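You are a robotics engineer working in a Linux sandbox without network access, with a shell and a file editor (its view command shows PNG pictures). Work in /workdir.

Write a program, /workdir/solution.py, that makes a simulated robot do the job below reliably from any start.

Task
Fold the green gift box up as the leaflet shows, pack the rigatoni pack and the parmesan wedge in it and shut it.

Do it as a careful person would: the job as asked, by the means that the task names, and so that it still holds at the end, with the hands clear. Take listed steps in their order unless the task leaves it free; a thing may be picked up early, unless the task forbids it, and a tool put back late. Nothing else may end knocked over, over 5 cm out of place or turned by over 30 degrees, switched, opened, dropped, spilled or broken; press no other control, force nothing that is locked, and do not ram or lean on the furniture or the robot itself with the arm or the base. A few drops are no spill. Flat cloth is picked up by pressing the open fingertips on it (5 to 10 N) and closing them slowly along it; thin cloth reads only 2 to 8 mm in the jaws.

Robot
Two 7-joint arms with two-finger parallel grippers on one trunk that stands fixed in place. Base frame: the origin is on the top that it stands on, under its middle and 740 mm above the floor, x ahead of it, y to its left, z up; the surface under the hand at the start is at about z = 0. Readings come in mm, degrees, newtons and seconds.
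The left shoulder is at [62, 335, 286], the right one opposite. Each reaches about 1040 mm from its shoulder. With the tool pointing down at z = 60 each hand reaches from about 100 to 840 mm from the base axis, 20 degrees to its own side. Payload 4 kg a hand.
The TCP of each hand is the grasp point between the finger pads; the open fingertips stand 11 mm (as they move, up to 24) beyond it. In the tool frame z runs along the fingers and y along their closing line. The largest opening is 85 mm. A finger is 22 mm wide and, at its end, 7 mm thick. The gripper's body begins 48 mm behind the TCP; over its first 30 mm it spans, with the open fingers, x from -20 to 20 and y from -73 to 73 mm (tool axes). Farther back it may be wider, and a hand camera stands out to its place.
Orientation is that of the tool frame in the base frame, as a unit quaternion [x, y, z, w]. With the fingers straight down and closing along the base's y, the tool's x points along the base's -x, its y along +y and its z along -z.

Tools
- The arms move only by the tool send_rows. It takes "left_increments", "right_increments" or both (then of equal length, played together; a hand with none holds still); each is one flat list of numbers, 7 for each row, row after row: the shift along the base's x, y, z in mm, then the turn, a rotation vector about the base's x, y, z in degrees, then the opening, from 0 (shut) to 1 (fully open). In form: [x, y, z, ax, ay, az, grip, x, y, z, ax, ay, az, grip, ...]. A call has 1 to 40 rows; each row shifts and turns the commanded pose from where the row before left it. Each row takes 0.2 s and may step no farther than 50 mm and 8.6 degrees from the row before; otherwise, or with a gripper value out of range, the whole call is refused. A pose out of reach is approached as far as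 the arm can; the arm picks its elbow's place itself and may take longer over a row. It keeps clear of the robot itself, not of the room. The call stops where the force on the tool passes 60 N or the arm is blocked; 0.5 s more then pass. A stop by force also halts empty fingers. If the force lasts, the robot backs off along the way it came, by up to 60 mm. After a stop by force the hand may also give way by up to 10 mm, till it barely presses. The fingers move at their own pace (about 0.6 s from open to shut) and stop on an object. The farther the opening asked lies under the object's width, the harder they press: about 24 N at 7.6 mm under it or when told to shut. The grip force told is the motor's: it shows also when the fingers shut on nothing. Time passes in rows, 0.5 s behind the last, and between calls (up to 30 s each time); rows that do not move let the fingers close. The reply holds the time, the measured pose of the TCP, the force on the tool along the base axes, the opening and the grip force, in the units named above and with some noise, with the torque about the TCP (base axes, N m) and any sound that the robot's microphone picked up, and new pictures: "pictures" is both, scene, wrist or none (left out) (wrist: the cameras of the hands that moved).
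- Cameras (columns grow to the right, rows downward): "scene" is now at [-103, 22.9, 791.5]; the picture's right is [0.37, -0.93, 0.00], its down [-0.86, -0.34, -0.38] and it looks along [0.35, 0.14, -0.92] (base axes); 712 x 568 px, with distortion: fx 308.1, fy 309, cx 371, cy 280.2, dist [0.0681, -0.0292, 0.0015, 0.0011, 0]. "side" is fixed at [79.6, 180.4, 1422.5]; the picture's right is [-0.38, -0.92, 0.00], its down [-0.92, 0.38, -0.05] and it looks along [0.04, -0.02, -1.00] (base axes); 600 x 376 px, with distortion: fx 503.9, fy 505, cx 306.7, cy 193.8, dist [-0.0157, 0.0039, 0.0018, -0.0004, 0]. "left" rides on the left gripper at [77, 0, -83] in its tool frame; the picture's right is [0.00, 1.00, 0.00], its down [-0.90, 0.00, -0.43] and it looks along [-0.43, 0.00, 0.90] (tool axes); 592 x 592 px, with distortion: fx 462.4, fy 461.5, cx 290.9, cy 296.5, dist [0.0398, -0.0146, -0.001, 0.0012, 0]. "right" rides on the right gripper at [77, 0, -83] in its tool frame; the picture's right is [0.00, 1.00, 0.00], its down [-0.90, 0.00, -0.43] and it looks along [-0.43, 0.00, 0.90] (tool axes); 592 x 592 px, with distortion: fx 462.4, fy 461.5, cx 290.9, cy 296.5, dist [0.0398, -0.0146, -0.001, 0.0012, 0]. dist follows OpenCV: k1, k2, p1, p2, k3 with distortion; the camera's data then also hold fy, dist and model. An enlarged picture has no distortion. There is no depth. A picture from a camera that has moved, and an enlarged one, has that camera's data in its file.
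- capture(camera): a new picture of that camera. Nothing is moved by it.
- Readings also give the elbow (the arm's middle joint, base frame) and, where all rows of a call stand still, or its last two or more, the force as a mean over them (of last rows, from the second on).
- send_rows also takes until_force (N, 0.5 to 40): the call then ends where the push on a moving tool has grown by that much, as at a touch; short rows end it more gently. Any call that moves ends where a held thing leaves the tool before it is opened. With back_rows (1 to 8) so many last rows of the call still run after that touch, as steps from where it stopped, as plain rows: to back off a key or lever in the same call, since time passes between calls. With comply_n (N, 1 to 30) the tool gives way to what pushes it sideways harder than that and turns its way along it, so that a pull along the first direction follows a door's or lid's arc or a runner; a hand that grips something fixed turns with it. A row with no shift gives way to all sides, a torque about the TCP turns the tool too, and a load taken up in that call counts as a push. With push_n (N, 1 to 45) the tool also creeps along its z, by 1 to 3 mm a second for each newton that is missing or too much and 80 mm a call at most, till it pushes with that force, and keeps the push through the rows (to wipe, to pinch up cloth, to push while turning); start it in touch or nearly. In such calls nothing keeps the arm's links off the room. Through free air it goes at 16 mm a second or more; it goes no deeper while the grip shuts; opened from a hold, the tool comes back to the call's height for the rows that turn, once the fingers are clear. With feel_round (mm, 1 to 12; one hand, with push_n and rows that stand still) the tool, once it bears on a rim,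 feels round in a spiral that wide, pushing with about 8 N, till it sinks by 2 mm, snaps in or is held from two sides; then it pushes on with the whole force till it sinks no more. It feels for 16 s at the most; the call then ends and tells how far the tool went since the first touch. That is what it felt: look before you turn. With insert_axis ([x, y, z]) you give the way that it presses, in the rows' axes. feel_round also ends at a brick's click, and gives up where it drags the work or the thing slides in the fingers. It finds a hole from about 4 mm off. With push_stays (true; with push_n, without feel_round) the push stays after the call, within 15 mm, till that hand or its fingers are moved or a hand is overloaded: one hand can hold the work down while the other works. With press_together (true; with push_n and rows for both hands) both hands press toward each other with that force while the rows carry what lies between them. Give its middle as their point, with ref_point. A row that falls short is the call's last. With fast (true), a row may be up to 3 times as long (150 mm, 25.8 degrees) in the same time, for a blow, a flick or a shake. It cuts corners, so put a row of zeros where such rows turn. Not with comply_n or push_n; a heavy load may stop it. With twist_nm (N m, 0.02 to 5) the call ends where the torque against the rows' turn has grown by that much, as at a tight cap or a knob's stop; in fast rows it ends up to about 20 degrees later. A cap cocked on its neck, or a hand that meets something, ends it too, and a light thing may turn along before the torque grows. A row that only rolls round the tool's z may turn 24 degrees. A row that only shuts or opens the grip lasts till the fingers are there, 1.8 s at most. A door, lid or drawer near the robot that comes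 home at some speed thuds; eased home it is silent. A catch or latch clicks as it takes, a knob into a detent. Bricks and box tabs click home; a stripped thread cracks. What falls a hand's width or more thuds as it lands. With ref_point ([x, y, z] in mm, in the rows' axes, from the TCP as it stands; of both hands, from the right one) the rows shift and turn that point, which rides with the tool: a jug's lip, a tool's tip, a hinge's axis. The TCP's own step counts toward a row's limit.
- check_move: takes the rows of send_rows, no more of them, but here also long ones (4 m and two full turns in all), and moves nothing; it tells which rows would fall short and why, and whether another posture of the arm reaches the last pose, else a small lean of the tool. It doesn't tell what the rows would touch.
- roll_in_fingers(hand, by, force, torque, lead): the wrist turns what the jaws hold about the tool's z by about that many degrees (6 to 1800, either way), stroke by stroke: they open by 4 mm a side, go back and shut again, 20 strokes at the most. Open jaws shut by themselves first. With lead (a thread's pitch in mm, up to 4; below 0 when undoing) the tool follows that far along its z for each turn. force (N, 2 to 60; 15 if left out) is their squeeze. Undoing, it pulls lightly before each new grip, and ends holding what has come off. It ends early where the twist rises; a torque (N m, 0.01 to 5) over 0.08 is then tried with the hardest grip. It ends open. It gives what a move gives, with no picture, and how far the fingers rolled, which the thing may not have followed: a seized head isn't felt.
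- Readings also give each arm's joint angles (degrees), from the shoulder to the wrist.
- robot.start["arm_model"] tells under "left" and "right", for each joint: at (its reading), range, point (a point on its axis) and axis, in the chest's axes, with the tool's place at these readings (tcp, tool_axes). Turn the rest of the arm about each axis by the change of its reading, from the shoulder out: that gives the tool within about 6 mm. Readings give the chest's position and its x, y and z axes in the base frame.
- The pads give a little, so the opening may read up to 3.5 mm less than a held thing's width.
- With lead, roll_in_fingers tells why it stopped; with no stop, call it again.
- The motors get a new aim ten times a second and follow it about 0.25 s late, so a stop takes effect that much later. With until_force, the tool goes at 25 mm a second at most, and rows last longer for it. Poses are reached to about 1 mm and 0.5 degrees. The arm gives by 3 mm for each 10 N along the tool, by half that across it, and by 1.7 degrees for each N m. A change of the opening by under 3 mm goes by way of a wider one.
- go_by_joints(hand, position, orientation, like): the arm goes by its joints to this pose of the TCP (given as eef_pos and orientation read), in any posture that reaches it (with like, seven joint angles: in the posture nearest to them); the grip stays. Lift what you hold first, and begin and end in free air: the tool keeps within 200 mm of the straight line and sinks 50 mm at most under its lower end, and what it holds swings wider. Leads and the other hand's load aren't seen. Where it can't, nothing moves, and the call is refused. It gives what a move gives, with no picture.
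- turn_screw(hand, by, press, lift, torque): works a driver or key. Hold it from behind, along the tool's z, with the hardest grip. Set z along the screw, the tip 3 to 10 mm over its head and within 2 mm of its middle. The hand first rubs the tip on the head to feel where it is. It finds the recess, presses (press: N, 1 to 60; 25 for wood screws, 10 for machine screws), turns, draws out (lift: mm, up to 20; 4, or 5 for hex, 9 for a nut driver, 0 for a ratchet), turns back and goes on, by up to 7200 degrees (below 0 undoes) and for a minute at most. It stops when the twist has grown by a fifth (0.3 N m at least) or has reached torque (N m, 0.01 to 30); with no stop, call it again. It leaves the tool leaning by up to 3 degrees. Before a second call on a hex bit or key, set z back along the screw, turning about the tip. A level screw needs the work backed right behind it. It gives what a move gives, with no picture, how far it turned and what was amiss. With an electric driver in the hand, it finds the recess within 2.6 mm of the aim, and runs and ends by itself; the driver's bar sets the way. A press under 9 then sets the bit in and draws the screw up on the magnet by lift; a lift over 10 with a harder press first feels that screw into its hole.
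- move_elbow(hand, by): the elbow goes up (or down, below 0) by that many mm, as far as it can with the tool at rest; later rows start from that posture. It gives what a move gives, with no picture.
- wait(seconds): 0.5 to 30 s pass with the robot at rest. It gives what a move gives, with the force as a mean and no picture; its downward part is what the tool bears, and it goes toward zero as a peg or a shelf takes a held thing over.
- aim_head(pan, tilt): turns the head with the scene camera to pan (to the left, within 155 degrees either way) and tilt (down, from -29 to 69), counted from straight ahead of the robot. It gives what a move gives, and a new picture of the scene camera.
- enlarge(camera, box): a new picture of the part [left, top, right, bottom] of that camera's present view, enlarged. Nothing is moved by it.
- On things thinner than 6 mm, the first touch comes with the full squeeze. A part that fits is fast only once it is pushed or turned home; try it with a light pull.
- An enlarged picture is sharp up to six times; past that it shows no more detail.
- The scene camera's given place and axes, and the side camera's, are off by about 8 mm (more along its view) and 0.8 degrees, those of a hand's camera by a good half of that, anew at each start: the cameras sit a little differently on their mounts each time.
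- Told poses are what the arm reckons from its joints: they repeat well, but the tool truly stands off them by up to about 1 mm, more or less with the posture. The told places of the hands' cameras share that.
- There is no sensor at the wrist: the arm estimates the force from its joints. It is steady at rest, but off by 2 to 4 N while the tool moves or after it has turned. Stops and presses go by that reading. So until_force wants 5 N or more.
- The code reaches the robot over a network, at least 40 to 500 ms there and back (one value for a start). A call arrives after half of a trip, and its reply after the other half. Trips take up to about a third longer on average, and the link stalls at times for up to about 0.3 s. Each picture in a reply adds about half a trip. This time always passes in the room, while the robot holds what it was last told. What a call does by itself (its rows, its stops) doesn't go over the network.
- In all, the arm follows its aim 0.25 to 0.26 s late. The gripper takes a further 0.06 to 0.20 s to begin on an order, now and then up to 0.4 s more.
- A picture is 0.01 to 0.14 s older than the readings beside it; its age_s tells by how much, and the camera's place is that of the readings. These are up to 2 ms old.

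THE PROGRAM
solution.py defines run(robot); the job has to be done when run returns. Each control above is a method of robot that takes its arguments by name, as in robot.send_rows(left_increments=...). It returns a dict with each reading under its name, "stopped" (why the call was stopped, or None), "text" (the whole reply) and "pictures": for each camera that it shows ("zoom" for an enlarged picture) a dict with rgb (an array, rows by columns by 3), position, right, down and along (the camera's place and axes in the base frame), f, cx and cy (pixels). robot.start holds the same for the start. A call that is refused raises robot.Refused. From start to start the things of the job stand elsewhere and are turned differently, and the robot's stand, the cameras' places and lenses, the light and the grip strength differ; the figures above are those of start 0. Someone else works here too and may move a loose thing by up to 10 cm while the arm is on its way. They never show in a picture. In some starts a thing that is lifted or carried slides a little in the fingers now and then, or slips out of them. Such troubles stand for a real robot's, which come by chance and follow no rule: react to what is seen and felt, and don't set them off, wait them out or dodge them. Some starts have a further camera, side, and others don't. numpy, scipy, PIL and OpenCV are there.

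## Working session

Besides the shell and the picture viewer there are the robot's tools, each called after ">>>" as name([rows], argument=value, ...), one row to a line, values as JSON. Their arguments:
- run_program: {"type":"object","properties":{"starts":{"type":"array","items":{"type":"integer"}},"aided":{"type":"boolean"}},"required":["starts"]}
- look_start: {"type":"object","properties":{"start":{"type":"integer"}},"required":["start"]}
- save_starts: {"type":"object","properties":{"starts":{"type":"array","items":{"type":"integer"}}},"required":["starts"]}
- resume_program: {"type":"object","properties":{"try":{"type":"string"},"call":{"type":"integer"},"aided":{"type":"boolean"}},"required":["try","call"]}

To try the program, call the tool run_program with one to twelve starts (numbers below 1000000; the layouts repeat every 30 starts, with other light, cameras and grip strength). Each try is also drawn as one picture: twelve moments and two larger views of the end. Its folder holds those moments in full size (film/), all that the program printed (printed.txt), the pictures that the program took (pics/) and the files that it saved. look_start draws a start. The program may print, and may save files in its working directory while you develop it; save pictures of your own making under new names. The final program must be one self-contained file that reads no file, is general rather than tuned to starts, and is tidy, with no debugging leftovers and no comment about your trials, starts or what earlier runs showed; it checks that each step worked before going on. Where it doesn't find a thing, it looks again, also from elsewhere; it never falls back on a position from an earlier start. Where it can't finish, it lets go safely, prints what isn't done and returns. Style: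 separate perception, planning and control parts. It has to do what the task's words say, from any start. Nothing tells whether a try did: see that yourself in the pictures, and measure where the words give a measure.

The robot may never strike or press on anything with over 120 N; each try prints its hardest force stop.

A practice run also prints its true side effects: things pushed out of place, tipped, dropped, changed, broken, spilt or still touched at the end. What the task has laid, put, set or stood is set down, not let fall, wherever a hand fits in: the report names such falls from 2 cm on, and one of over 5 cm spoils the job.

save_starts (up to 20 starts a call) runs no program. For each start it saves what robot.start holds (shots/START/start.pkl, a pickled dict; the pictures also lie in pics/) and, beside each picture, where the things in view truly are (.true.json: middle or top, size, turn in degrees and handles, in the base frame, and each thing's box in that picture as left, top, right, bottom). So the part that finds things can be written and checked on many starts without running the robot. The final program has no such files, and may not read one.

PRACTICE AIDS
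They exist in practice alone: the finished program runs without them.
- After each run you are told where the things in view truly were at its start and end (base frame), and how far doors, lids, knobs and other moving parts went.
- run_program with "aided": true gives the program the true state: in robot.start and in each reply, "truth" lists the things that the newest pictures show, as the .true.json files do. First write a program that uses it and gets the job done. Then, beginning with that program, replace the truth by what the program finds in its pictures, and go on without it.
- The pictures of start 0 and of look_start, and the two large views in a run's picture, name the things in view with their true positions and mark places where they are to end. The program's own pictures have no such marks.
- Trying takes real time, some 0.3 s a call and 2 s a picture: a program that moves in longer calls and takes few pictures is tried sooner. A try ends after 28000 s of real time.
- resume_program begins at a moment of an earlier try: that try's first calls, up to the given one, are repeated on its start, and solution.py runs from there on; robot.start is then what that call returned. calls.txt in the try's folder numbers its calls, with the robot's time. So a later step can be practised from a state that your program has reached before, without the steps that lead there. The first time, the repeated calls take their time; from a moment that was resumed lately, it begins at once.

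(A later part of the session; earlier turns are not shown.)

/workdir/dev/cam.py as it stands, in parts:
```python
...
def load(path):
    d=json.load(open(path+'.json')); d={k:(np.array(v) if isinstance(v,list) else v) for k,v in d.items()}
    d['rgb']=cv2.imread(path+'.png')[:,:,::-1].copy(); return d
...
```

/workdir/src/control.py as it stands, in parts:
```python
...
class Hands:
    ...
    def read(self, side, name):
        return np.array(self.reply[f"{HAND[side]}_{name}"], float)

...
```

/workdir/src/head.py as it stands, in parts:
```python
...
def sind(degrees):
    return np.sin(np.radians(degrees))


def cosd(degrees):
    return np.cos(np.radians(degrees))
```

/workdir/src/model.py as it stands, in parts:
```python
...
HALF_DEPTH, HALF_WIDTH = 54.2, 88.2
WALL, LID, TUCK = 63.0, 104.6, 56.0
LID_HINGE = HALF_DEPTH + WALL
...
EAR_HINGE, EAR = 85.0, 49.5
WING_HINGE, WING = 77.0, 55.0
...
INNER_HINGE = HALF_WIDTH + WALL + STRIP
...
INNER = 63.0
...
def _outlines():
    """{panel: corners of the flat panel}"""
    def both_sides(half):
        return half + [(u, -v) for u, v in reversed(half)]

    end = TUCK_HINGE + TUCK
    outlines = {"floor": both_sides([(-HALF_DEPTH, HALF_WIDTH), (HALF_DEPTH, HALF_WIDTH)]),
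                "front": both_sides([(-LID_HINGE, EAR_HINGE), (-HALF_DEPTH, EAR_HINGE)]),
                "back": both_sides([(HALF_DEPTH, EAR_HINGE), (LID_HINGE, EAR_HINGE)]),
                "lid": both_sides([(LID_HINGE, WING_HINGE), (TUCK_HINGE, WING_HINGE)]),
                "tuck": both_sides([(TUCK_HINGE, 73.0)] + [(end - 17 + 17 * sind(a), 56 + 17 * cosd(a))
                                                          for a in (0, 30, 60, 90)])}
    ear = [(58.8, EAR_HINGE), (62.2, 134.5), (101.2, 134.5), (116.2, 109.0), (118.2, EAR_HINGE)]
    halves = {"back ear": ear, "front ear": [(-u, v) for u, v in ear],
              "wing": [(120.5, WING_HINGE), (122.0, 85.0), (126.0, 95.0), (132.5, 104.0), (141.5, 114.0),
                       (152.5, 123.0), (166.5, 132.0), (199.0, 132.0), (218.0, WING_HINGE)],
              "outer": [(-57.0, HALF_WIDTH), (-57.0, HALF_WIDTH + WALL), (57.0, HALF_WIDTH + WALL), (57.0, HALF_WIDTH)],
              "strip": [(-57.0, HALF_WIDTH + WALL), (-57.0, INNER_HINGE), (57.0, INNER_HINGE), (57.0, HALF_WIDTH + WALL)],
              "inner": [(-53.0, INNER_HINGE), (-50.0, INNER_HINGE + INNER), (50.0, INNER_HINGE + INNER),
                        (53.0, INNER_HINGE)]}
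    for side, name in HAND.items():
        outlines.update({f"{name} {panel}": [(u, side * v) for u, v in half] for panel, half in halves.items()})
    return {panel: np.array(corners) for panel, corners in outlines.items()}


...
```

```bash
cd /workdir; cat dev/truth.py dev/mk.sh dev/lib.py dev/layouts.py dev/dry.py dev/mont.py; echo ------; cat /tmp/c.py; echo -----; cat /tmp/run1.py; echo -----; cat /tmp/run2.py
```

```text
# ---- dev only
np.set_printoptions(precision=1, suppress=True, linewidth=200)
TN = {"front wall": "front", "back wall": "back", "lid": "lid", "tuck flap": "tuck"}
for _n in ("left", "right"):
    TN.update({f"{_n} front ear": f"{_n} front ear", f"{_n} back ear": f"{_n} back ear", f"{_n} lid wing": f"{_n} wing",
               f"{_n} outer wall": f"{_n} outer", f"{_n} wall top": f"{_n} strip", f"{_n} inner wall": f"{_n} inner"})
SHORT = {"front": "F", "back": "B", "lid": "L", "tuck": "T"}
for _n in ("left", "right"):
    SHORT.update({f"{_n} front ear": _n[0] + "Ef", f"{_n} back ear": _n[0] + "Eb", f"{_n} wing": _n[0] + "W",
                  f"{_n} outer": _n[0] + "O", f"{_n} strip": _n[0] + "S", f"{_n} inner": _n[0] + "I"})
PIV = {"front": (-HALF_DEPTH, 0), "back": (HALF_DEPTH, 0), "lid": (LID_HINGE, 0), "tuck": (TUCK_HINGE, 0)}
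for _s, _n in HAND.items():
    PIV.update({f"{_n} outer": (0, _s * HALF_WIDTH), f"{_n} strip": (0, _s * (HALF_WIDTH + WALL)), f"{_n} inner": (0, _s * INNER_HINGE)})
KNOWN = {}
SHOWN = {}


def true_things(reply):
    return {t["name"]: t for t in reply.get("truth", [])}


def true_box(reply):
    T = true_things(reply)
    folds = {TN[k[15:]]: t["now"] for k, t in T.items() if k[15:] in TN}
    KNOWN.update(folds)
    b = T["green gift box"]
    box = Box(b["centre"][0], b["centre"][1], wrapped(b["yaw"] + 90), dict(KNOWN))
    P = [((0, 0), b["centre"][:2])]
    for k, t in T.items():
        n = TN.get(k[15:])
        if n in PIV and (CREASES[n][0] == 'floor' or (CREASES[n][0] in folds and CREASES[CREASES[n][0]][0] == 'floor')): P.append((box.spot(n, *PIV[n])[:2], t["pivot"][:2]))
    a, w = np.array([p[0] for p in P], float), np.array([p[1] for p in P], float)
    if len(P) >= 3 and np.ptp(a, axis=0).max() > 100:
        a0, w0 = a - a.mean(0), w - w.mean(0)
        yaw = np.degrees(np.arctan2((a0[:, 0] * w0[:, 1] - a0[:, 1] * w0[:, 0]).sum(), (a0 * w0).sum()))
        c = w.mean(0) - np.array([[cosd(yaw), -sind(yaw)], [sind(yaw), cosd(yaw)]]) @ a.mean(0)
        box = box.moved_to(*c, yaw)
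    box.tilt = b["tilt"]
    return box


def show(h, tag="", sides=(LEFT, RIGHT), q=False):
    o = f"{tag} t={h.reply['time']:.0f}"
    for s in sides:
        o += f" |{HAND[s][0]} e={(h.measured(s) - h.aim[s])[:3]} F={h.force(s).round().astype(int)} w={h.read(s, 'grip_width')}"
        if q: o += f" q={h.read(s, 'joint angles').round().astype(int)}"
    if "green gift box" in true_things(h.reply):
        b = true_box(h.reply)
        o += f" | {b.x:.1f},{b.y:.1f},{b.yaw:.1f},t{b.tilt} " + " ".join(f"{SHORT[k]}{v:.0f}" for k, v in b.folds.items() if abs(v - SHOWN.get(k, 0)) >= 1.5)
        SHOWN.update({k: v for k, v in b.folds.items() if abs(v - SHOWN.get(k, 0)) >= 1.5})
    ex = [l for l in h.reply["text"].split("\n") if l and not l.startswith(("time", "left_", "right_", "chest", "head pan", "left joints allow", "right joints allow"))]
    print(o, *([ex] if ex else []))


def snap(h, half=130, at=None):
    p = h.robot.capture(camera="scene")["pictures"]["scene"] if not hasattr(h, "scene") else h.scene
    b = true_box(h.reply) if at is None else None
    d = np.array([b.x + 20, b.y, 50] if at is None else at) - p["position"]
    u, v = p["cx"] + p["f"] * (d @ p["right"]) / (d @ p["along"]), p["cy"] + p["f"] * (d @ p["down"]) / (d @ p["along"])
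    return h.robot.enlarge(camera="scene", box=[float(u - half), float(v - half * .8), float(u + half), float(v + half * .8)])


def head(h, pan=0, tilt=64):
    h.reply = h.robot.aim_head(pan=pan, tilt=tilt)
    h.scene = h.reply["pictures"]["scene"]


FOOT = 424.5
EXPECT = [Box(136, -31, 0), None]
DRY = None


def expect(box, touch=None):
    EXPECT[:] = box, touch
#!/bin/bash
cd /workdir; cat src/head.py src/control.py src/model.py src/plan.py src/steps.py dev/truth.py - > solution.py; python3 -c "import ast;ast.parse(open('solution.py').read())"
import numpy as np, cv2, pickle, sys, glob, os
G={}; exec(compile(''.join(open(f'/workdir/src/{n}.py').read() for n in ('head','control','model','sight','plan') if os.path.exists(f'/workdir/src/{n}.py')),'all','exec'),G)
globals().update({k:v for k,v in G.items() if not k.startswith('__')})
np.set_printoptions(precision=2,suppress=True,linewidth=200)
def overlay(view,rgb,box,reach=3,sc=1):
    im=cv2.resize(np.ascontiguousarray(rgb[...,::-1]),None,fx=sc,fy=sc,interpolation=cv2.INTER_CUBIC); im=(255*(im/255.)**0.7).astype(np.uint8)
    for f in view.faces(box).values(): cv2.polylines(im,[np.round(((view.project(f)+.5)*sc-.5)*8).astype(np.int32)],True,(255,0,255),1,cv2.LINE_AA,3)
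    o=Outline(view,box,reach); m=o.misses(box.frames())
    for p,e in zip(o.seen,m): cv2.circle(im,tuple(np.round(((p+.5)*sc-.5)*8).astype(int)),12,(0,255,255) if abs(e)<1.2 else (0,0,255),-1,cv2.LINE_AA,3)
    return im
import json,glob,numpy as np
def layout(n):
    T={}
    for f in sorted(glob.glob(f'/workdir/shots/{n}/pics/*.true.json')):
        for t in json.load(open(f))['things']: T[t['name']]=t
    w=lambda a:(a+180)%360-180
    g=lambda k,o=0:(T[k]['centre'][0],T[k]['centre'][1],w(T[k]['yaw']+o)) if k in T else (np.nan,)*3
    return dict(box=g('green gift box',90),rig=g('rigatoni pack'),parm=g('parmesan wedge'),leaf=g('leaflet',90))
if __name__=='__main__':
    for n in range(30):
        L=layout(n); b=L['box']; r=L['rig']; p=L['parm']; l=L['leaf']
        T=(b[0]+277.6*np.cos(np.radians(b[2])),b[1]+277.6*np.sin(np.radians(b[2])))
        print(n,'box %d %d %d'%b,'T %d %d'%T,'| rig %.0f %.0f %.0f'%r,'d%.0f'%np.hypot(r[0]-62,r[1]-335),'| parm %.0f %.0f %.0f'%p,'d%.0f'%np.hypot(p[0]-62,p[1]+335),'| leaf %.0f %.0f %.0f'%(l[0]-96.5,l[1],l[2]))
"""Offline dry run: python3 dev/dry.py  (runs solution.py against a kinematic stand-in)"""
import sys, runpy, numpy as np
sys.path.insert(0, '/workdir/dev')
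from kin import fk, ik, AM
from scipy.spatial.transform import Rotation as Rot
def reach(g): return np.sqrt(57.15**2-(g/2-5.3)**2)-33.2
def spheres(g):
    S=[]; r=reach(g); h=g/2
    for sy in (1,-1):
        for x in (-7.7,0,7.7):
            S+= [(x,sy*(h+3.3),r-3.3,3.3)]
        for x in (-4,4):
            for s in (14,23,32): S+=[(x,sy*(h+7.2),r-s,7.3)]
        a=np.array([h+20,r-47]); b=np.array([47+h*0.1,-62])
        for t in (0,.33,.66,1):
            p=a+(b-a)*t; S+=[(0,sy*p[0],p[1],14)]
        S+=[(0,sy*22,-68,20)]
    S+=[(0,0,-68,20),(0,0,-112,40),(0,0,-140,41),(0,0,-175,45),(0,0,-210,45),(0,0,-245,45),(0,0,-278,45)]
    S+=[(77,0,-92,16),(70,0,-112,16),(50,0,-125,14)]
    S+=[(52,y,-170,18) for y in (-28,0,28)]
    return np.array(S,float)
def body(hand,q,p,R,g):
    S=spheres(g); W=np.c_[S[:,:3]@R.T+p,S[:,3]]
    _,_,P,Ax=fk(hand,q)
    arm=[(*(P[5]+Ax[5]*d),42) for d in (-25,25)]
    for a,b,r in ((P[3],P[5],44),(P[1],P[3],48)):
        arm+=[(*(a+(b-a)*t),r) for t in np.linspace(0,1,10)]
    return np.vstack([W,arm]),len(W)
def boxdist(P,lo,hi):
    d=np.maximum(lo-P,P-hi); return np.linalg.norm(np.maximum(d,0),axis=1)+np.minimum(d.max(1),0)
def post(S):
    r=np.hypot(S[:,0],S[:,1])
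    foot=np.hypot(np.maximum(r-50,0),np.maximum(S[:,2]-95,0))
    return (np.minimum.reduce([r-25,foot,boxdist(S[:,:3],np.array([-30,-22,95]),np.array([52,22,135]))])-S[:,3]).min()
def leaflet(S,foot):
    d=S[:,[0,2]]-[foot,0]; w=np.array([np.sin(np.radians(27)),np.cos(np.radians(27))]); t=np.clip(d@w,0,297)
    return (np.linalg.norm(d-t[:,None]*w,axis=1)-S[:,3]).min()
def carddist(S,box,G,skip):
    import cv2
    out={}
    for n,M in box.frames().items():
        if any(k in n for k in skip): continue
        L=(S[:,:3]-M[:3,3])@M[:3,:3]; poly=G['OUTLINES'][n].astype(np.float32)
        d=np.array([max(0,-cv2.pointPolygonTest(poly,(float(a),float(b)),True)) for a,b in L[:,:2]])
        out[n]=(np.hypot(d,np.maximum(np.abs(L[:,2]-1.5)-1.5,0))-S[:,3]).min()
    return out
class Dry:
    class Refused(Exception): pass
    def __init__(s,G,foot,quiet=False):
        s.G=G; s.foot=foot; s.p={}; s.R={}; s.g={}; s.q={}; s.t=0; s.n=0; s.log=[]; s.card=None
        for side,h in G['HAND'].items():
            pose=G['home_pose'](side); s.p[h]=G['tcp_of'](pose); s.R[h]=G['tool_axes'](pose); s.g[h]=85.
            s.q[h]=ik(h,[26.0, -1.0, 0.0, 124.0, 0.0, 57.0, -116.0],s.p[h],s.R[h],60)[0]
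        s.start=s.reply(); s.reset()
    def reset(s): s.m=dict(hands=999,post=999,leaf=999,table=999); s.j={h:[0,0,0,0] for h in s.p}
    def report(s,tag):
        o=(' '.join(f'{k} {v:.0f}' for k,v in s.m.items() if v<25)+' '+' '.join(f'{h[0]}:J4 {j[0]:.0f} J6 {j[1]:.0f} J7 {j[2]:.0f}'+(f' MISS {j[3]:.0f}' if j[3]>1 else '') for h,j in s.j.items() if j[0]>138 or j[1]>105 or j[2]>150 or j[3]>1)); s.reset()
        if o.strip(): print(f'  [{tag}]',o)
    def reply(s):
        r=dict(time=s.t,stopped=None,text='',pictures={'scene':None})
        for h in s.p:
            r.update({h+'_eef_pos':s.p[h].tolist(),h+'_orientation':Rot.from_matrix(s.R[h]).as_quat().tolist(),h+'_contact_force':[0,0,0],h+'_grip_width':round(s.g[h],1),h+'_joint angles':s.q[h].tolist()})
        return r
    def check(s):
        B={h:body(h,s.q[h],s.p[h],s.R[h],s.g[h]) for h in s.p}
        a,b=B['left'][0],B['right'][0]
        s.m['hands']=min(s.m['hands'],(np.linalg.norm(a[:,None,:3]-b[None,:,:3],axis=2)-a[:,None,3]-b[None,:,3]).min())
        for h,(S,n) in B.items():
            s.m['post']=min(s.m['post'],post(S)); s.m['leaf']=min(s.m['leaf'],leaflet(S,s.foot))
            if s.G['EXPECT'][1] is not None and h in s.moving:
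                for k,d in carddist(S[:n],s.G['EXPECT'][0],s.G,s.G['EXPECT'][1]).items():
                    if d<8: k=h[0]+'>'+s.G['SHORT'].get(k,k); s.m[k]=min(s.m.get(k,99),d)
            big=S[S[:,3]>10]; s.m['table']=min(s.m['table'],(big[:,2]-big[:,3]).min()+15)
    def send_rows(s,**k):
        rows={h:np.reshape(k[h+'_increments'],(-1,7)) for h in s.p if h+'_increments' in k}
        s.moving=list(rows)
        for i in range(len(next(iter(rows.values())))):
            for h,r in rows.items():
                r=r[i]; assert np.linalg.norm(r[:3])<=50 and np.linalg.norm(r[3:6])<=8.6,r
                s.p[h]=s.p[h]+r[:3]; s.R[h]=Rot.from_rotvec(r[3:6],degrees=True).as_matrix()@s.R[h]; s.g[h]=r[6]*85
                s.q[h],e,ea,_=ik(h,s.q[h],s.p[h],s.R[h],12); q=s.q[h]
                s.j[h]=np.maximum(s.j[h],[abs(q[3]),abs(q[5]),abs(q[6]),e+ea*3])
            s.check(); s.t+=.2
        s.t+=.6; return s.reply()
    def wait(s,seconds): s.t+=seconds; return s.reply()
    def move_elbow(s,hand,by):
        for _ in range(60):
            q=s.q[hand]; _,_,P,Ax=fk(hand,q); tp=s.p[hand]
            J=np.vstack([np.cross(Ax,tp-P).T/300,Ax.T]); n=np.linalg.svd(J)[2][-1]
            c=[ik(hand,q+d*n,tp,s.R[hand],5) for d in (-3,0,3)]
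            s.q[hand]=max(c,key=lambda r:r[3][3][2]-100*r[1])[0]
        return s.reply()
    def capture(s,**k): return s.reply()
    def aim_head(s,**k): return s.reply()
    def go_by_joints(s,hand,position,orientation,like):
        s.p[hand]=np.array(position); s.R[hand]=Rot.from_quat(orientation).as_matrix(); s.q[hand]=ik(hand,like,s.p[hand],s.R[hand],60)[0]; return s.reply()
if __name__=='__main__':
    import re
    src=re.sub(r'if .*:  # dry','if True:',open('/workdir/solution.py').read()).replace('raise Trouble(','_ = Trouble(')
    G={}; exec(compile(src,'solution.py','exec'),G); G['ARGS']=[float(a) for a in sys.argv[2:]]
    foot=float(sys.argv[1]) if len(sys.argv)>1 else 424.5
    robot=Dry(G,foot); G['DRY']=robot; G['FOOT']=foot
    G['show']=lambda h,tag='',*a,**k: robot.report(tag); G['snap']=lambda *a,**k:None
    G['true_box']=lambda reply: G['EXPECT'][0]
    G['run'](robot); print('time',round(robot.t))
import sys,cv2,numpy as np,glob,os
# usage: mont.py out cols scale files...
out,cols,sc=sys.argv[1],int(sys.argv[2]),float(sys.argv[3])
fs=sys.argv[4:]
ims=[]
for f in fs:
    im=cv2.imread(f); im=cv2.resize(im,None,fx=sc,fy=sc,interpolation=cv2.INTER_AREA)
    im=(255*(im/255.)**0.7).astype(np.uint8)
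    cv2.putText(im,os.path.basename(f)[:-4],(4,16),0,0.55,(0,0,255),2); ims.append(im)
h=max(i.shape[0] for i in ims); w=max(i.shape[1] for i in ims)
rows=(len(ims)+cols-1)//cols
M=np.zeros((rows*h,cols*w,3),np.uint8)
for k,i in enumerate(ims): M[k//cols*h:k//cols*h+i.shape[0],k%cols*w:k%cols*w+i.shape[1]]=i
cv2.imwrite(out,M)
------
import sys,time; sys.path.insert(0,'/workdir/dev')
from lib import *
ALL={}
for n in (0,7,18,24):
    out,b=pickle.load(open(f'/workdir/runs/048_start{n}/survey.pkl','rb'))
    E={c:np.zeros(6) for c in('scene','left','right')}
    V=[View(c,p,E) for c,p in out]; t=time.time()
    box=search_box(V[0],Box(200,0,0),np.arange(-180,180,4.)); s0=(box.x,box.y,box.yaw)
    box,q=fit_box(V[1:2],box); s1=(box.x,box.y,box.yaw)
    box,q=fit_box(V[1:],box,cameras=list(E),reaches=(20,12,6,3,2))
    print(n,np.subtract(s0,b),np.subtract(s1,b),np.subtract((box.x,box.y,box.yaw),b),'q%.2f %.1fs'%(q,time.time()-t),*E.values())
    for v in V[1:]:
        o=Outline(v,box,3); m=o.misses(box.frames()); print('   ',v.camera,len(m),o.expected,'med %.2f mad %.2f'%(np.median(m),np.median(abs(m-np.median(m)))),end='')
        for i,e in zip(o.chosen,m): ALL.setdefault(i,[]).append(e)
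    print()
P=np.vstack([p for p,_ in EDGE_SAMPLES.values()]); N=[k for k,(p,_) in EDGE_SAMPLES.items() for _ in p]
last=None
for i in sorted(ALL):
    if N[i].startswith('right') or len(ALL[i])<3 or P[i][1]<-10: continue
    if N[i]!=last: print('\n',N[i],end=': '); last=N[i]
    print('(%.0f,%.0f)%.1f'%(*P[i],np.median(ALL[i])),end=' ')
-----
def run(robot):
    h = Hands(robot)
    head(h)
    folds = {'back': 84, 'lid': -21, 'tuck': 4, 'front': 88, 'left back ear': -19, 'right back ear': -19, 'left front ear': -13, 'right front ear': -13}
    xe, xr = min(300, FOOT - 100), min(300, FOOT - 70)
    KNOWN.update(folds)
    expect(Box(xe, 55, 0, folds), ['floor', 'ear', 'outer', 'strip', 'inner'])
    box = true_box(h.reply)
    def look(b):
        stand_by(h, {s: s * h.aim[s][5] for s in HAND})
        if DRY: EXPECT[0] = b; return b
        head(h); return true_box(h.reply)
    def shift(box, x, y, side):
        goal = box.moved_to(x, y, 0); t = EXPECT[1]; EXPECT[1] = None
        shift_by_front(h, box, goal, side); b = look(goal); show(h, 'shifted', []); EXPECT[1] = t
        return b
    fold_ears(h, box, RIGHT, False); box = look(box)
    box = shift(box, xe, -55, RIGHT)
    fold_ears(h, box, LEFT, True); box = look(box); show(h, 'ears', [])
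    if xr > xe + 8: box = shift(box, xr, -60, RIGHT)
    roll_side(h, box, LEFT); box = look(box); show(h, 'left', [])
    box = shift(box, xr, 60, LEFT)
    roll_side(h, box, RIGHT); box = look(box); show(h, 'right', [], q=True); snap(h, 70)
-----
def run(robot):
    h = Hands(robot)
    head(h)
    folds = {'back': 87, 'lid': -22, 'tuck': 4, 'front': 89}
    KNOWN.update(folds)
    expect(Box(FOOT - 85, 0, 0, folds), None)
    box = true_box(h.reply)
    def look():
        stand_by(h, {s: s * h.aim[s][5] for s in HAND})
        if DRY: return EXPECT[0]
        head(h); return true_box(h.reply)
    shift_by_front(h, box, box.moved_to(min(300, FOOT - 85), 0, 0), RIGHT); box = look()
    for side, name, grasp, level, gap in ((LEFT, 'rigatoni pack', 9.0, 24.0, 61.0), (RIGHT, 'parmesan wedge', 4.0, 27.0, 48.0)):
        t = {'centre': (300, side * 345), 'yaw': 180} if DRY else true_things(h.reply)[name]
        stand_by(h, {side: 0.0})
        g = hand_pose(*t['centre'][:2], grasp, facing=wrapped(t['yaw'] + 180), gap=85)
        h.move({side: [at_height(g, 100), g]}); h.move({side: [with_gap(g, 0)] * 4}); show(h, name, [side])
        there = box.pose(2, 0, level, facing=side * -90)
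        h.move({side: [at_height(with_gap(g, 0), 95), at_height(there, 95), at_height(there, 40)]}, step=25, carrying=True)
        h.move({side: there}, step=6, carrying=True); show(h, 'in', [side], q=True)
        h.move({side: [with_gap(there, gap)] * 3}); show(h, 'open', [side])
        h.move({side: at_height(with_gap(there, gap), 120)}, step=25)
        box = look()
    show(h, 'packed', []); snap(h, 70)
    for S in (LEFT, RIGHT):
        stand_by(h, {S: 90.0, -S: -180.0}); pinch_tuck(h, box, S, 90.0); fold_wing(h, box, -S); let_go_of_tuck(h, S); box = look()
    stand_by(h, {S: -90.0, -S: 90.0}); hold_wall_top(h, box, -S); pinch_tuck(h, box, S, -90.0); crease_tuck(h, box, S)
    if not DRY: box = true_box(h.reply)
    close_lid(h, box, S); h.move({-S: withdrawn(h.aim[-S], 100)}); look(); show(h, 'end', []); h.wait(20); head(h); show(h, 'later', []); snap(h, 70)
```

```bash
cd /workdir; sed -n '/^def run/,$p' runs/027_start4/solution.py; echo ------; sed -n '/^def run/,$p' solution.py; grep -n "^def " runs/027_start4/solution.py | tail -20; python dev/layouts.py
```

```text
def run(robot):
    h = Hands(robot)
    head(h)
    S = LEFT
    if not DRY:
        # park rigatoni
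        t = true_things(h.reply)['rigatoni pack']; f = wrapped(t['yaw'] + 180)
        g = hand_pose(*t['centre'][:2], 4, facing=f, gap=85)
        h.move({LEFT: [at_height(g, 100), g]}); h.move({LEFT: [with_gap(g, 0)] * 4})
        g = hand_pose(345, 345, 5, facing=0)
        h.move({LEFT: [at_height(h.aim[LEFT], 40), at_height(g, 40), g]}, step=20); h.move({LEFT: [with_gap(g, 85)] * 3 + [at_height(with_gap(g, 85), 150)]})
        t = true_things(h.reply)['parmesan wedge']; f = wrapped(t['yaw'] + 180)
        g = hand_pose(*t['centre'][:2], 4, facing=f, gap=85)
        h.move({RIGHT: [at_height(g, 100), g]}); h.move({RIGHT: [with_gap(g, 0)] * 4}); show(h, 'parm')
        g = hand_pose(345, -345, 5, facing=0)
        h.move({RIGHT: [at_height(h.aim[RIGHT], 40), at_height(g, 40), g]}, step=20); h.move({RIGHT: [with_gap(g, 85)] * 3 + [at_height(with_gap(g, 85), 150)]})
    box = true_box(h.reply)
    goal = box.moved_to(FOOT - 55 - 277, 60, 0)
    for _ in range(2):
        drag = lambda b, z: b.pose(150, 0, z, facing=-S * 60, gap=65)
        h.move({-S: [at_height(h.aim[-S], max(30, h.aim[-S][2])), drag(box, 30), drag(box, 10)]}); h.move({-S: drag(box, -2.5)}, step=5)
        h.move({-S: shifted(drag(box, -2.5), 1.25 * (goal.x - box.x), 1.25 * (goal.y - box.y))}, step=3); expect(goal); show(h, 'drag', [-S])
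        box = true_box(h.reply)
        if np.hypot(box.x - goal.x, box.y - goal.y) < 20: break
    h.move({-S: at_height(h.aim[-S], 40)})
    box = true_box(h.reply)
    stand_up_tuck(h, box, S)
    box = Box(FOOT - 255, S * 85, 0)
    h.move({S: lid_pose(box, S, 0, 1)}, step=10); expect(box); show(h, 'pulled', [S])
    fold_back(h, box, S)
    box = Box(min(300, FOOT - 85), S * 55, 0)
    carry_by_lid(h, box, S); expect(box.folded({'back': 86, 'lid': -16, 'tuck': 20}), ['floor', 'front']); show(h, 'free', [S])
    fold_front(h, box, S); show(h, 'F done')
------
def run(robot):
    import pickle
    h = Hands(robot)
    out = []
    b = true_box(robot.start)
    stand_by(h, {LEFT: 0.0, RIGHT: 0.0}); show(h, 'st', q=True)
    head(h, 0, 66); out.append(('scene', h.scene))
    c = b.pose(80, 0, 0)
    z = snap(h, 125, at=c[:3]); out.append(('scene', z['pictures']['zoom']))
    for x, f in ((c[0] + 110, 0), (c[0] + 20, 80)):
        h.move({s: hand_pose(max(x, 200), c[1] + s * 130, 215, facing=s * f, gap=85) for s in HAND}, pictures='wrist'); show(h, 'view', q=True)
        out += [(n, h.reply['pictures'][n]) for n in HAND.values()]
    pickle.dump((out, (b.x, b.y, b.yaw)), open('survey.pkl', 'wb'))
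    print({k: v for k, v in z['pictures']['zoom'].items() if k != 'rgb'}, {k: v for k, v in h.scene.items() if k != 'rgb'})
187:def _creases():
202:def _outlines():
274:def on_flap(radius, angle):
280:def lifting_arc(length, angles, squeeze):
285:def flap_pose(box, flap, side, out, up, aside=0.0):
293:def lid_pose(box, side, back, lid, lean=0.0, depth=-9.5, gap=0.0, du=0.0):
303:def press_down(hands, side, pose, via=(), depth=4.0):
309:def feel_edge(hands, side, box, flap, length):
325:def raise_flap(hands, side, box, flap, length):
350:def stand_up_tuck(hands, box, side):
373:def fold_back(hands, box, side):
397:def carry_by_lid(hands, goal, side):
404:def fold_front(hands, box, side):
443:def true_things(reply):
447:def true_box(reply):
467:def show(h, tag="", sides=(LEFT, RIGHT), q=False):
479:def snap(h, half=130, at=None):
487:def head(h, pan=0, tilt=64):
497:def expect(box, touch=None):
499:def run(robot):
0 box 137 143 -29 T 379 8 | rig 251 497 -178 d249 | parm 159 -188 -145 d176 | leaf 404 77 3
1 box 120 131 -10 T 393 82 | rig 305 305 -30 d245 | parm 346 -131 -43 d350 | leaf 410 148 2
2 box 78 164 22 T 335 267 | rig 286 429 54 d243 | parm 264 -80 -147 d325 | leaf 404 176 0
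3 box 109 151 -5 T 385 126 | rig 300 367 -123 d240 | parm 379 -241 117 d331 | leaf 406 109 3
4 box 136 -31 0 T 413 -31 | rig 317 268 -164 d264 | parm 370 -218 100 d329 | leaf 424 35 2
5 box 108 -162 14 T 377 -94 | rig 198 126 94 d249 | parm 285 -415 -40 d237 | leaf 406 -150 7
6 box 67 163 -32 T 302 15 | rig 323 267 166 d270 | parm 299 -153 -101 d299 | leaf 416 99 3
7 box 80 157 -1 T 357 152 | rig 180 429 73 d151 | parm 362 -162 -107 d346 | leaf 422 221 -1
8 box 38 162 -11 T 310 109 | rig 193 416 119 d154 | parm 143 -113 -157 d236 | leaf 370 205 2
9 box 107 -149 4 T 383 -129 | rig 154 175 -40 d185 | parm 382 -307 172 d321 | leaf 412 30 -3
10 box 47 159 5 T 323 183 | rig 186 439 18 d162 | parm 281 -80 -31 d336 | leaf 376 143 2
11 box 126 158 28 T 371 288 | rig 398 475 -42 d364 | parm 177 -127 35 d238 | leaf 408 92 -8
12 box 128 131 -18 T 392 45 | rig 298 370 -100 d239 | parm 367 -130 98 d367 | leaf 408 181 1
13 box 123 89 3 T 400 103 | rig 312 318 -93 d251 | parm 240 -366 -131 d181 | leaf 408 54 2
14 box 102 167 -36 T 326 3 | rig 324 333 -68 d262 | parm 221 -122 177 d266 | leaf 410 81 7
15 box 145 161 -35 T 372 1 | rig 391 250 -79 d340 | parm 159 -95 110 d259 | leaf 414 -94 -2
16 box 136 -46 -7 T 411 -79 | rig 283 262 167 d233 | parm 338 -267 -98 d284 | leaf 434 18 1
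17 box 103 -149 6 T 379 -119 | rig 184 210 -173 d175 | parm 286 -342 -35 d224 | leaf 410 0 5
18 box 110 -117 2 T 387 -107 | rig 177 226 -142 d158 | parm 292 -472 -169 d268 | leaf 422 -194 -2
19 box 141 154 -25 T 392 36 | rig 230 464 98 d212 | parm 148 -103 -172 d247 | leaf 434 205 1
20 box 35 166 27 T 282 292 | rig 206 456 115 d188 | parm 304 -52 -62 d372 | leaf 376 250 1
21 box 152 156 31 T 389 298 | rig 409 495 40 d382 | parm 381 -88 97 d403 | leaf 430 166 -1
22 box 135 137 -18 T 399 51 | rig 195 451 -147 d176 | parm 144 -143 147 d209 | leaf 436 152 0
23 box 62 170 16 T 328 246 | rig 354 444 5 d312 | parm 312 -145 -100 d314 | leaf 424 135 -1
24 box 48 167 32 T 283 314 | rig 318 478 77 d293 | parm 306 -4 88 d411 | leaf 372 176 5
25 box 118 -140 14 T 387 -72 | rig 265 148 104 d276 | parm 322 -323 74 d260 | leaf 418 -27 -2
26 box 65 -173 4 T 341 -153 | rig 395 155 17 d379 | parm 262 -402 26 d211 | leaf 408 -201 5
27 box 152 -148 34 T 382 7 | rig 256 202 121 d235 | parm 401 -357 -98 d340 | leaf 420 34 3
28 box 91 -164 14 T 360 -96 | rig 400 57 -6 d438 | parm 254 -401 -39 d203 | leaf 434 -246 1
29 box 100 176 8 T 374 214 | rig 367 356 12 d306 | parm 275 -83 1 d330 | leaf 420 63 2
```

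```bash
cd /workdir; python /tmp/c.py
```

```text
0 [ 3.5  -7.3   0.72] [ 2.59 -4.16 -0.44] [-2.16 -0.77  0.69] q0.73 2.4s [-0.08  0.87  1.09 10.3   0.59  4.34] [ 0.51 -0.03 -0.48  2.01  4.03 -4.67] [-0.09  0.51 -0.57 -0.89 -2.32 -3.76]
    scene 245 272 med 0.05 mad 0.37    left 159 183 med 0.10 mad 0.26    right 135 172 med 0.08 mad 0.50    left 213 269 med 0.01 mad 0.32    right 217 259 med 0.05 mad 0.52
7 [-15.84  -5.25   0.62] [-13.47  -3.1   -0.55] [-0.7   0.14 -0.15] q0.61 2.5s [ 0.2   0.44  0.41 12.96 -2.77 21.37] [-0.86 -0.13 -0.44 -1.17 -5.75  0.34] [-0.55  0.12 -0.21  1.3  -1.87  2.04]
    scene 209 271 med 0.03 mad 0.30    left 124 176 med 0.03 mad 0.32    right 131 168 med 0.03 mad 0.34    left 177 247 med 0.04 mad 0.57    right 178 252 med 0.02 mad 0.56
18 [ 2.1  12.95 -1.95] [ 0.3   8.14 -0.17] [-2.39  0.03 -0.01] q0.64 2.4s [-0.36  0.38  0.17  1.35 -3.28  5.26] [-0.53 -0.3   0.09  4.56 -2.66 -5.19] [-0.02  0.33  0.32 -3.44 -2.62  8.03]
    scene 226 272 med 0.05 mad 0.50    left 135 176 med 0.31 mad 0.31    right 135 169 med 0.08 mad 0.40    left 199 265 med 0.07 mad 0.52    right 204 265 med 0.02 mad 0.59
24 [  4.18 -18.59   0.16] [  3.23 -18.86  -0.11] [-2.14  0.68 -0.14] q0.62 2.4s [ 0.57  0.47  0.14  1.59 10.42  2.03] [-0.74 -0.03  0.22 -0.02  0.11 -3.06] [-0.03  0.75  1.24 -4.71 -2.7  -0.78]
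    scene 211 268 med 0.05 mad 0.49    left 99 179 med 0.08 mad 0.66    right 136 181 med 0.08 mad 0.22    left 157 211 med 0.09 mad 0.49    right 154 216 med 0.06 mad 0.39

 front: (-117,-10)1.2 (-117,10)1.0 (-117,15)0.0 (-117,20)0.0 (-117,25)-0.0 (-117,30)0.0 (-117,35)-0.0 (-117,40)0.0 (-117,45)-0.0 (-117,50)0.0 (-117,55)-0.0 (-117,60)-0.0 (-117,65)-0.0 (-117,70)-0.2 (-117,75)-0.1 (-117,80)-0.3 
 tuck: (226,73)0.0 (231,73)0.1 (236,73)0.0 (241,73)0.0 (246,73)0.0 (251,73)0.0 (256,73)0.1 (265,72)0.3 (272,68)0.6 (277,60)-0.1 (278,50)-1.7 (278,45)-1.8 (278,40)-1.7 (278,35)-1.8 (278,30)-1.8 (278,25)-1.8 (278,20)-1.8 (278,15)-1.8 (278,10)-1.8 (278,5)-2.0 (278,0)-2.1 (278,-5)-1.8 (278,-10)-1.8 
 left back ear: (67,134)-0.6 (72,134)-0.7 (77,134)-0.6 (82,134)-0.7 (87,134)-0.6 (92,134)-0.8 (97,134)-0.6 (104,130)0.1 (106,126)0.1 (109,122)0.3 (111,117)0.4 (114,113)0.3 (117,104)1.3 (117,99)1.5 (117,95)1.4 
 left front ear: (-67,134)-0.6 (-72,134)-0.5 (-77,134)-0.3 (-82,134)-0.3 (-87,134)-0.6 (-92,134)-0.6 (-97,134)-0.4 (-104,130)0.4 (-106,126)0.7 (-109,122)0.3 (-111,117)0.7 (-114,113)1.0 (-117,104)1.8 (-117,99)1.8 (-117,95)1.8 (-118,90)2.1 
 left wing: (129,100)-0.0 (137,109)-0.0 (145,117)-0.0 (149,120)0.0 (157,126)-0.0 (162,129)-0.0 (173,132)0.2 (178,132)0.2 (183,132)0.2 (188,132)0.1 (193,132)0.3 (201,126)1.1 (203,121)1.1 (204,116)1.1 (206,112)1.1 (208,107)1.1 (209,102)1.0 (211,97)0.9 (213,93)0.8 (214,88)0.8 (216,83)0.8 
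 left outer: (-57,135)0.1 (-57,140)0.8 (-57,145)0.6 (57,145)0.5 (57,140)0.3 
 left strip: (-57,155)2.3 (57,155)2.6 
 left inner: (-53,165)1.0 (-52,170)0.8 (-52,175)0.9 (-52,180)1.0 (-52,185)0.8 (-52,190)0.8 (-51,194)0.8 (-51,199)0.8 (-51,204)0.6 (-51,209)0.6 (-50,214)0.6 (-45,221)0.1 (-40,221)0.0 (-35,221)-0.6 (-30,221)-0.3 (-25,221)-0.3 (-20,221)-0.6 (-15,221)0.1 (-10,221)0.1 (-5,221)0.3 (0,221)0.3 (5,221)0.3 (10,221)0.3 (15,221)0.3 (20,221)-0.4 (25,221)-0.3 (30,221)-0.1 (35,221)-0.3 (40,221)0.0 (45,221)0.3 (50,214)0.7 (51,209)0.7 (51,204)0.9 (51,199)0.6 (51,194)0.8 (52,190)0.8 (52,185)0.6 (52,180)0.4 (52,175)0.8 (52,170)0.6 (53,165)0.8 
```

```bash
cd /workdir; python - <<'E'
s=open('src/model.py').read()
s=s.replace("WALL, LID, TUCK = 63.0, 104.6, 56.0","WALL, LID, TUCK = 63.0, 104.6, 57.5")
s=s.replace("(end - 17 + 17 * sind(a), 56 + 17 * cosd(a))","(end - 20 + 20 * sind(a), 53 + 20 * cosd(a))")
s=s.replace("[(58.8, EAR_HINGE), (62.2, 134.5), (101.2, 134.5), (116.2, 109.0), (118.2, EAR_HINGE)]","[(58.8, EAR_HINGE), (62.2, 135.0), (100.8, 135.0), (115.0, 109.5), (116.3, EAR_HINGE)]")
s=s.replace("(199.0, 132.0), (218.0, WING_HINGE)]","(197.8, 132.0), (217.2, WING_HINGE)]")
s=s.replace("[(-57.0, HALF_WIDTH), (-57.0, HALF_WIDTH + WALL), (57.0, HALF_WIDTH + WALL), (57.0, HALF_WIDTH)]","[(-56.5, HALF_WIDTH), (-56.5, HALF_WIDTH + WALL), (56.5, HALF_WIDTH + WALL), (56.5, HALF_WIDTH)]")
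s=s.replace("[(-57.0, HALF_WIDTH + WALL), (-57.0, INNER_HINGE), (57.0, INNER_HINGE), (57.0, HALF_WIDTH + WALL)]","[(-56.5, HALF_WIDTH + WALL), (-52.5, INNER_HINGE), (52.5, INNER_HINGE), (56.5, HALF_WIDTH + WALL)]")
s=s.replace("[(-53.0, INNER_HINGE), (-50.0, INNER_HINGE + INNER), (50.0, INNER_HINGE + INNER),\n                        (53.0, INNER_HINGE)]","[(-52.3, INNER_HINGE), (-49.3, INNER_HINGE + INNER), (49.3, INNER_HINGE + INNER),\n                        (52.3, INNER_HINGE)]")
open('src/model.py','w').write(s)
E
python /tmp/c.py; grep -h "tuck table" runs/02[6-9]*/printed.txt | cut -c1-60
```

```text
0 [ 3.5  -7.3   0.72] [ 2.64 -4.4  -0.37] [-1.73 -0.7   0.62] q0.83 2.1s [ 0.03  0.62  0.99  7.19 -0.26  1.87] [ 0.41  0.03 -0.32  1.64  2.99 -4.01] [ 0.03  0.37 -0.51 -0.1  -1.31 -3.84]
    scene 243 269 med 0.05 mad 0.24    left 158 181 med 0.04 mad 0.10    right 131 167 med 0.05 mad 0.24    left 210 263 med -0.00 mad 0.29    right 213 254 med 0.03 mad 0.28
7 [-11.84  -9.25   0.62] [-13.61  -2.37  -0.66] [-0.39  0.19 -0.16] q0.73 2.4s [ 0.26  0.31  0.39 11.13 -3.38 20.04] [-0.54  0.07 -0.47 -2.09 -3.66 -1.37] [-0.18 -0.1  -0.17  2.44  0.7   0.41]
    scene 206 266 med 0.03 mad 0.09    left 122 173 med 0.00 mad 0.07    right 131 167 med 0.02 mad 0.06    left 177 245 med 0.03 mad 0.11    right 179 250 med 0.02 mad 0.12
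18 [ 2.1  12.95 -1.95] [ 0.25  8.47 -0.28] [-2.31 -0.19  0.08] q0.78 2.0s [-0.52  0.22  0.24 -1.1  -1.41  3.47] [-0.22 -0.04 -0.04  2.97 -0.32 -6.54] [ 0.28  0.09  0.18 -2.01 -0.73  6.7 ]
    scene 224 266 med 0.05 mad 0.18    left 135 174 med 0.05 mad 0.11    right 132 166 med 0.02 mad 0.06    left 200 262 med 0.06 mad 0.23    right 202 260 med 0.03 mad 0.10
24 [  4.18 -18.59   0.16] [  3.19 -19.15   0.02] [-2.03  0.72 -0.07] q0.71 2.2s [ 0.52  0.28  0.07 -1.32 11.53  1.28] [-0.69  0.01  0.18 -0.41  0.57 -3.  ] [-0.06  0.41  0.97 -2.56 -2.97  0.04]
    scene 206 260 med 0.05 mad 0.23    left 95 174 med 0.04 mad 0.28    right 134 177 med 0.03 mad 0.09    left 151 204 med 0.08 mad 0.23    right 152 210 med 0.05 mad 0.13

 front: (-117,-10)1.4 (-117,10)0.8 (-117,15)-0.0 (-117,20)-0.0 (-117,25)-0.0 (-117,30)-0.0 (-117,35)-0.0 (-117,40)-0.0 (-117,45)-0.0 (-117,50)-0.0 (-117,55)-0.0 (-117,60)-0.1 (-117,65)-0.1 (-117,70)-0.1 (-117,75)-0.1 (-117,80)-0.1 
 lid: (217,77)-0.8 
 tuck: (228,73)0.1 (233,73)0.1 (238,73)0.1 (243,73)0.1 (248,73)0.0 (253,73)0.1 (264,72)0.0 (273,67)0.1 (278,58)-0.0 (279,48)-0.3 (279,42)-0.3 (279,38)-0.3 (279,32)-0.3 (279,28)-0.3 (279,22)-0.3 (279,18)-0.3 (279,12)-0.3 (279,8)-0.3 (279,2)-0.3 (279,-3)-0.3 (279,-8)-0.3 
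 left back ear: (69,135)-0.3 (74,135)-0.3 (79,135)-0.1 (84,135)-0.3 (89,135)-0.2 (94,135)-0.3 (103,131)0.3 (105,127)0.1 (108,122)0.1 (110,118)0.1 (113,114)0.0 (115,105)0.4 (116,100)0.3 (116,95)0.3 (116,90)0.1 
 left front ear: (-69,135)-0.3 (-74,135)-0.1 (-79,135)-0.1 (-84,135)-0.1 (-89,135)-0.2 (-94,135)-0.3 (-103,131)0.4 (-105,127)0.3 (-108,122)0.1 (-110,118)0.3 (-113,114)0.2 (-115,105)0.6 (-116,100)0.5 (-116,95)0.5 (-116,90)0.3 
 left wing: (124,90)-0.1 (129,100)-0.1 (137,109)-0.1 (145,117)-0.0 (149,120)-0.0 (157,126)-0.0 (162,129)-0.0 (172,132)0.3 (177,132)0.2 (182,132)0.1 (187,132)0.1 (192,132)0.2 (200,126)0.1 (202,121)0.3 (203,116)0.1 (205,112)0.3 (207,107)0.3 (208,102)0.1 (210,97)0.1 (212,93)0.1 (213,88)0.1 (215,83)0.1 
 left outer: (-56,135)0.0 (-56,140)0.3 (-56,145)0.3 (56,145)0.3 (56,140)0.2 (56,135)0.4 
 left strip: (-54,155)1.8 (54,155)1.6 
 left inner: (-52,165)0.4 (-52,170)0.5 (-52,175)0.3 (-51,180)0.3 (-51,185)0.3 (-51,190)0.3 (-51,194)0.3 (-50,199)0.3 (-50,204)0.3 (-50,209)0.3 (-50,214)0.3 (-42,221)0.1 (-38,221)-0.3 (-32,221)-0.2 (-27,221)-0.3 (-23,221)-0.1 (-18,221)0.0 (-12,221)0.2 (-8,221)0.4 (-2,221)0.3 (2,221)0.3 (8,221)0.6 (12,221)0.3 (18,221)0.0 (22,221)-0.1 (28,221)-0.1 (32,221)-0.1 (38,221)-0.3 (42,221)0.3 (50,214)0.3 (50,209)0.3 (50,204)0.3 (50,199)0.3 (51,194)0.3 (51,190)0.3 (51,185)0.3 (51,180)0.1 (52,175)0.3 (52,170)0.3 (52,165)0.3 tuck table 0.6 felt 56.4 held 0.8 t=82 |l e=[ 0.8  0.5 -0.8]
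tuck table 0.3 felt 56.2 held 0.9 t=88 |l e=[ 0.9  0.2 -0.4]
tuck table 0.5 felt 56.2 held 0.5 t=94 |l e=[ 0.4  0.7 -0. ]
tuck table 0.5 felt 56.1 held 3.2 t=101 |l e=[ 3.1  0.6 -0.3
tuck table 0.6 felt 56.5 held 0.9 t=82 |l e=[ 0.9  0.5 -1.1]
tuck table 0.4 felt 56.3 held 4.6 t=88 |l e=[ 4.6  0.7 -0.6]
```

```bash
cd /workdir; ls runs/044_start4/pics runs/045_start4/pics runs/047_start4/pics runs/029_start4/pics | head -120; python - <<'E'
import json,glob
names=set()
for f in glob.glob('/workdir/shots/*/pics/*.true.json'):
    for t in json.load(open(f))['things']: names.add(t['name'])
print(names)
E
```

```text
runs/029_start4/pics:
077_scene.json
077_scene.png
101_zoom.json
101_zoom.png

runs/044_start4/pics:
103_scene.json
103_scene.png
128_scene.json
128_scene.png
139_scene.json
139_scene.png
170_scene.json
170_scene.png
199_scene.json
199_scene.png
209_scene.json
209_scene.png
237_scene.json
237_scene.png
238_zoom.json
238_zoom.png

runs/045_start4/pics:
242_zoom.json
242_zoom.png
243_scene.json
243_scene.png
253_scene.json
253_scene.png
265_scene.json
265_scene.png
277_scene.json
277_scene.png
278_zoom.json
278_zoom.png
295_scene.json
295_scene.png
312_scene.json
312_scene.png
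350_scene.json
350_scene.png
352_scene.json
352_scene.png
353_zoom.json
353_zoom.png

runs/047_start4/pics:
333_scene.json
333_scene.png
359_scene.json
359_scene.png
361_scene.json
361_scene.png
362_zoom.json
362_zoom.png
{'green gift box right wall top', 'green gift box left inner wall', 'rigatoni pack', 'green gift box right lid wing', 'green gift box right outer wall', 'green gift box right front ear', 'green gift box right inner wall', 'green gift box lid', 'green gift box left lid wing', 'green gift box inside', 'green gift box back wall', 'green gift box tuck flap', 'parmesan wedge', 'leaflet', 'green gift box right back ear', 'green gift box front wall', 'green gift box left wall top', 'green gift box', 'green gift box left back ear', 'green gift box left outer wall'}
```

```bash
cd /workdir; python dev/mont.py /tmp/m.png 3 0.8 runs/029_start4/pics/101_zoom.png runs/044_start4/pics/238_zoom.png runs/045_start4/pics/278_zoom.png runs/045_start4/pics/353_zoom.png runs/047_start4/pics/362_zoom.png runs/044_start4/pics/170_scene.png; grep -h "inside" -A0 shots/4/pics/000_scene.true.json | head -c 100; python - <<'E'
import json
for t in json.load(open('/workdir/shots/4/pics/000_scene.true.json'))['things']:
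    if t['name'] in ('green gift box inside','green gift box','rigatoni pack','parmesan wedge','leaflet','green gift box tuck flap'): print(t)
E
```

```text
{"time_s": 0.0, "things": [{"name": "green gift box", "centre": [136.0, -31.0, 2.0], "size": [176.0,{'name': 'green gift box', 'centre': [136.0, -31.0, 2.0], 'size': [176.0, 108.0, 3.0], 'yaw': -90.0, 'tilt': 0, 'foot_top_z': [0.0, 3.0], 'box': [357, 303, 428, 348]}
{'name': 'rigatoni pack', 'centre': [317.0, 268.0, 10.0], 'size': [110.0, 54.0, 19.0], 'yaw': -164.0, 'tilt': 0, 'foot_top_z': [0.0, 19.0], 'box': [277, 237, 302, 275]}
{'name': 'green gift box inside', 'top': [140.0, -31.0, 3.0], 'size': [132.0, 81.0], 'yaw': -90.0}
{'name': 'parmesan wedge', 'centre': [370.0, -218.0, 9.0], 'size': [94.0, 44.0, 18.0], 'yaw': 100.0, 'tilt': 0, 'foot_top_z': [0.0, 18.0], 'box': [444, 238, 480, 255]}
{'name': 'leaflet', 'centre': [521.0, 35.0, 133.0], 'size': [420.0, 193.0, 265.0], 'yaw': -88.0, 'tilt': 0, 'foot_top_z': [0.0, 265.0], 'box': [293, 111, 466, 230]}
{'name': 'green gift box tuck flap', 'centre': [386.0, -30.0, 2.0], 'handles': [[406.0, -30.0, 2.0]], 'moves': 'turns', 'axis': [0.0, -1.0, 0.0], 'pivot': [358.0, -30.0, 2.0], 'now': -0.0, 'shut_open': [90.0, 0.0], 'box': [369, 232, 420, 251]}
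```

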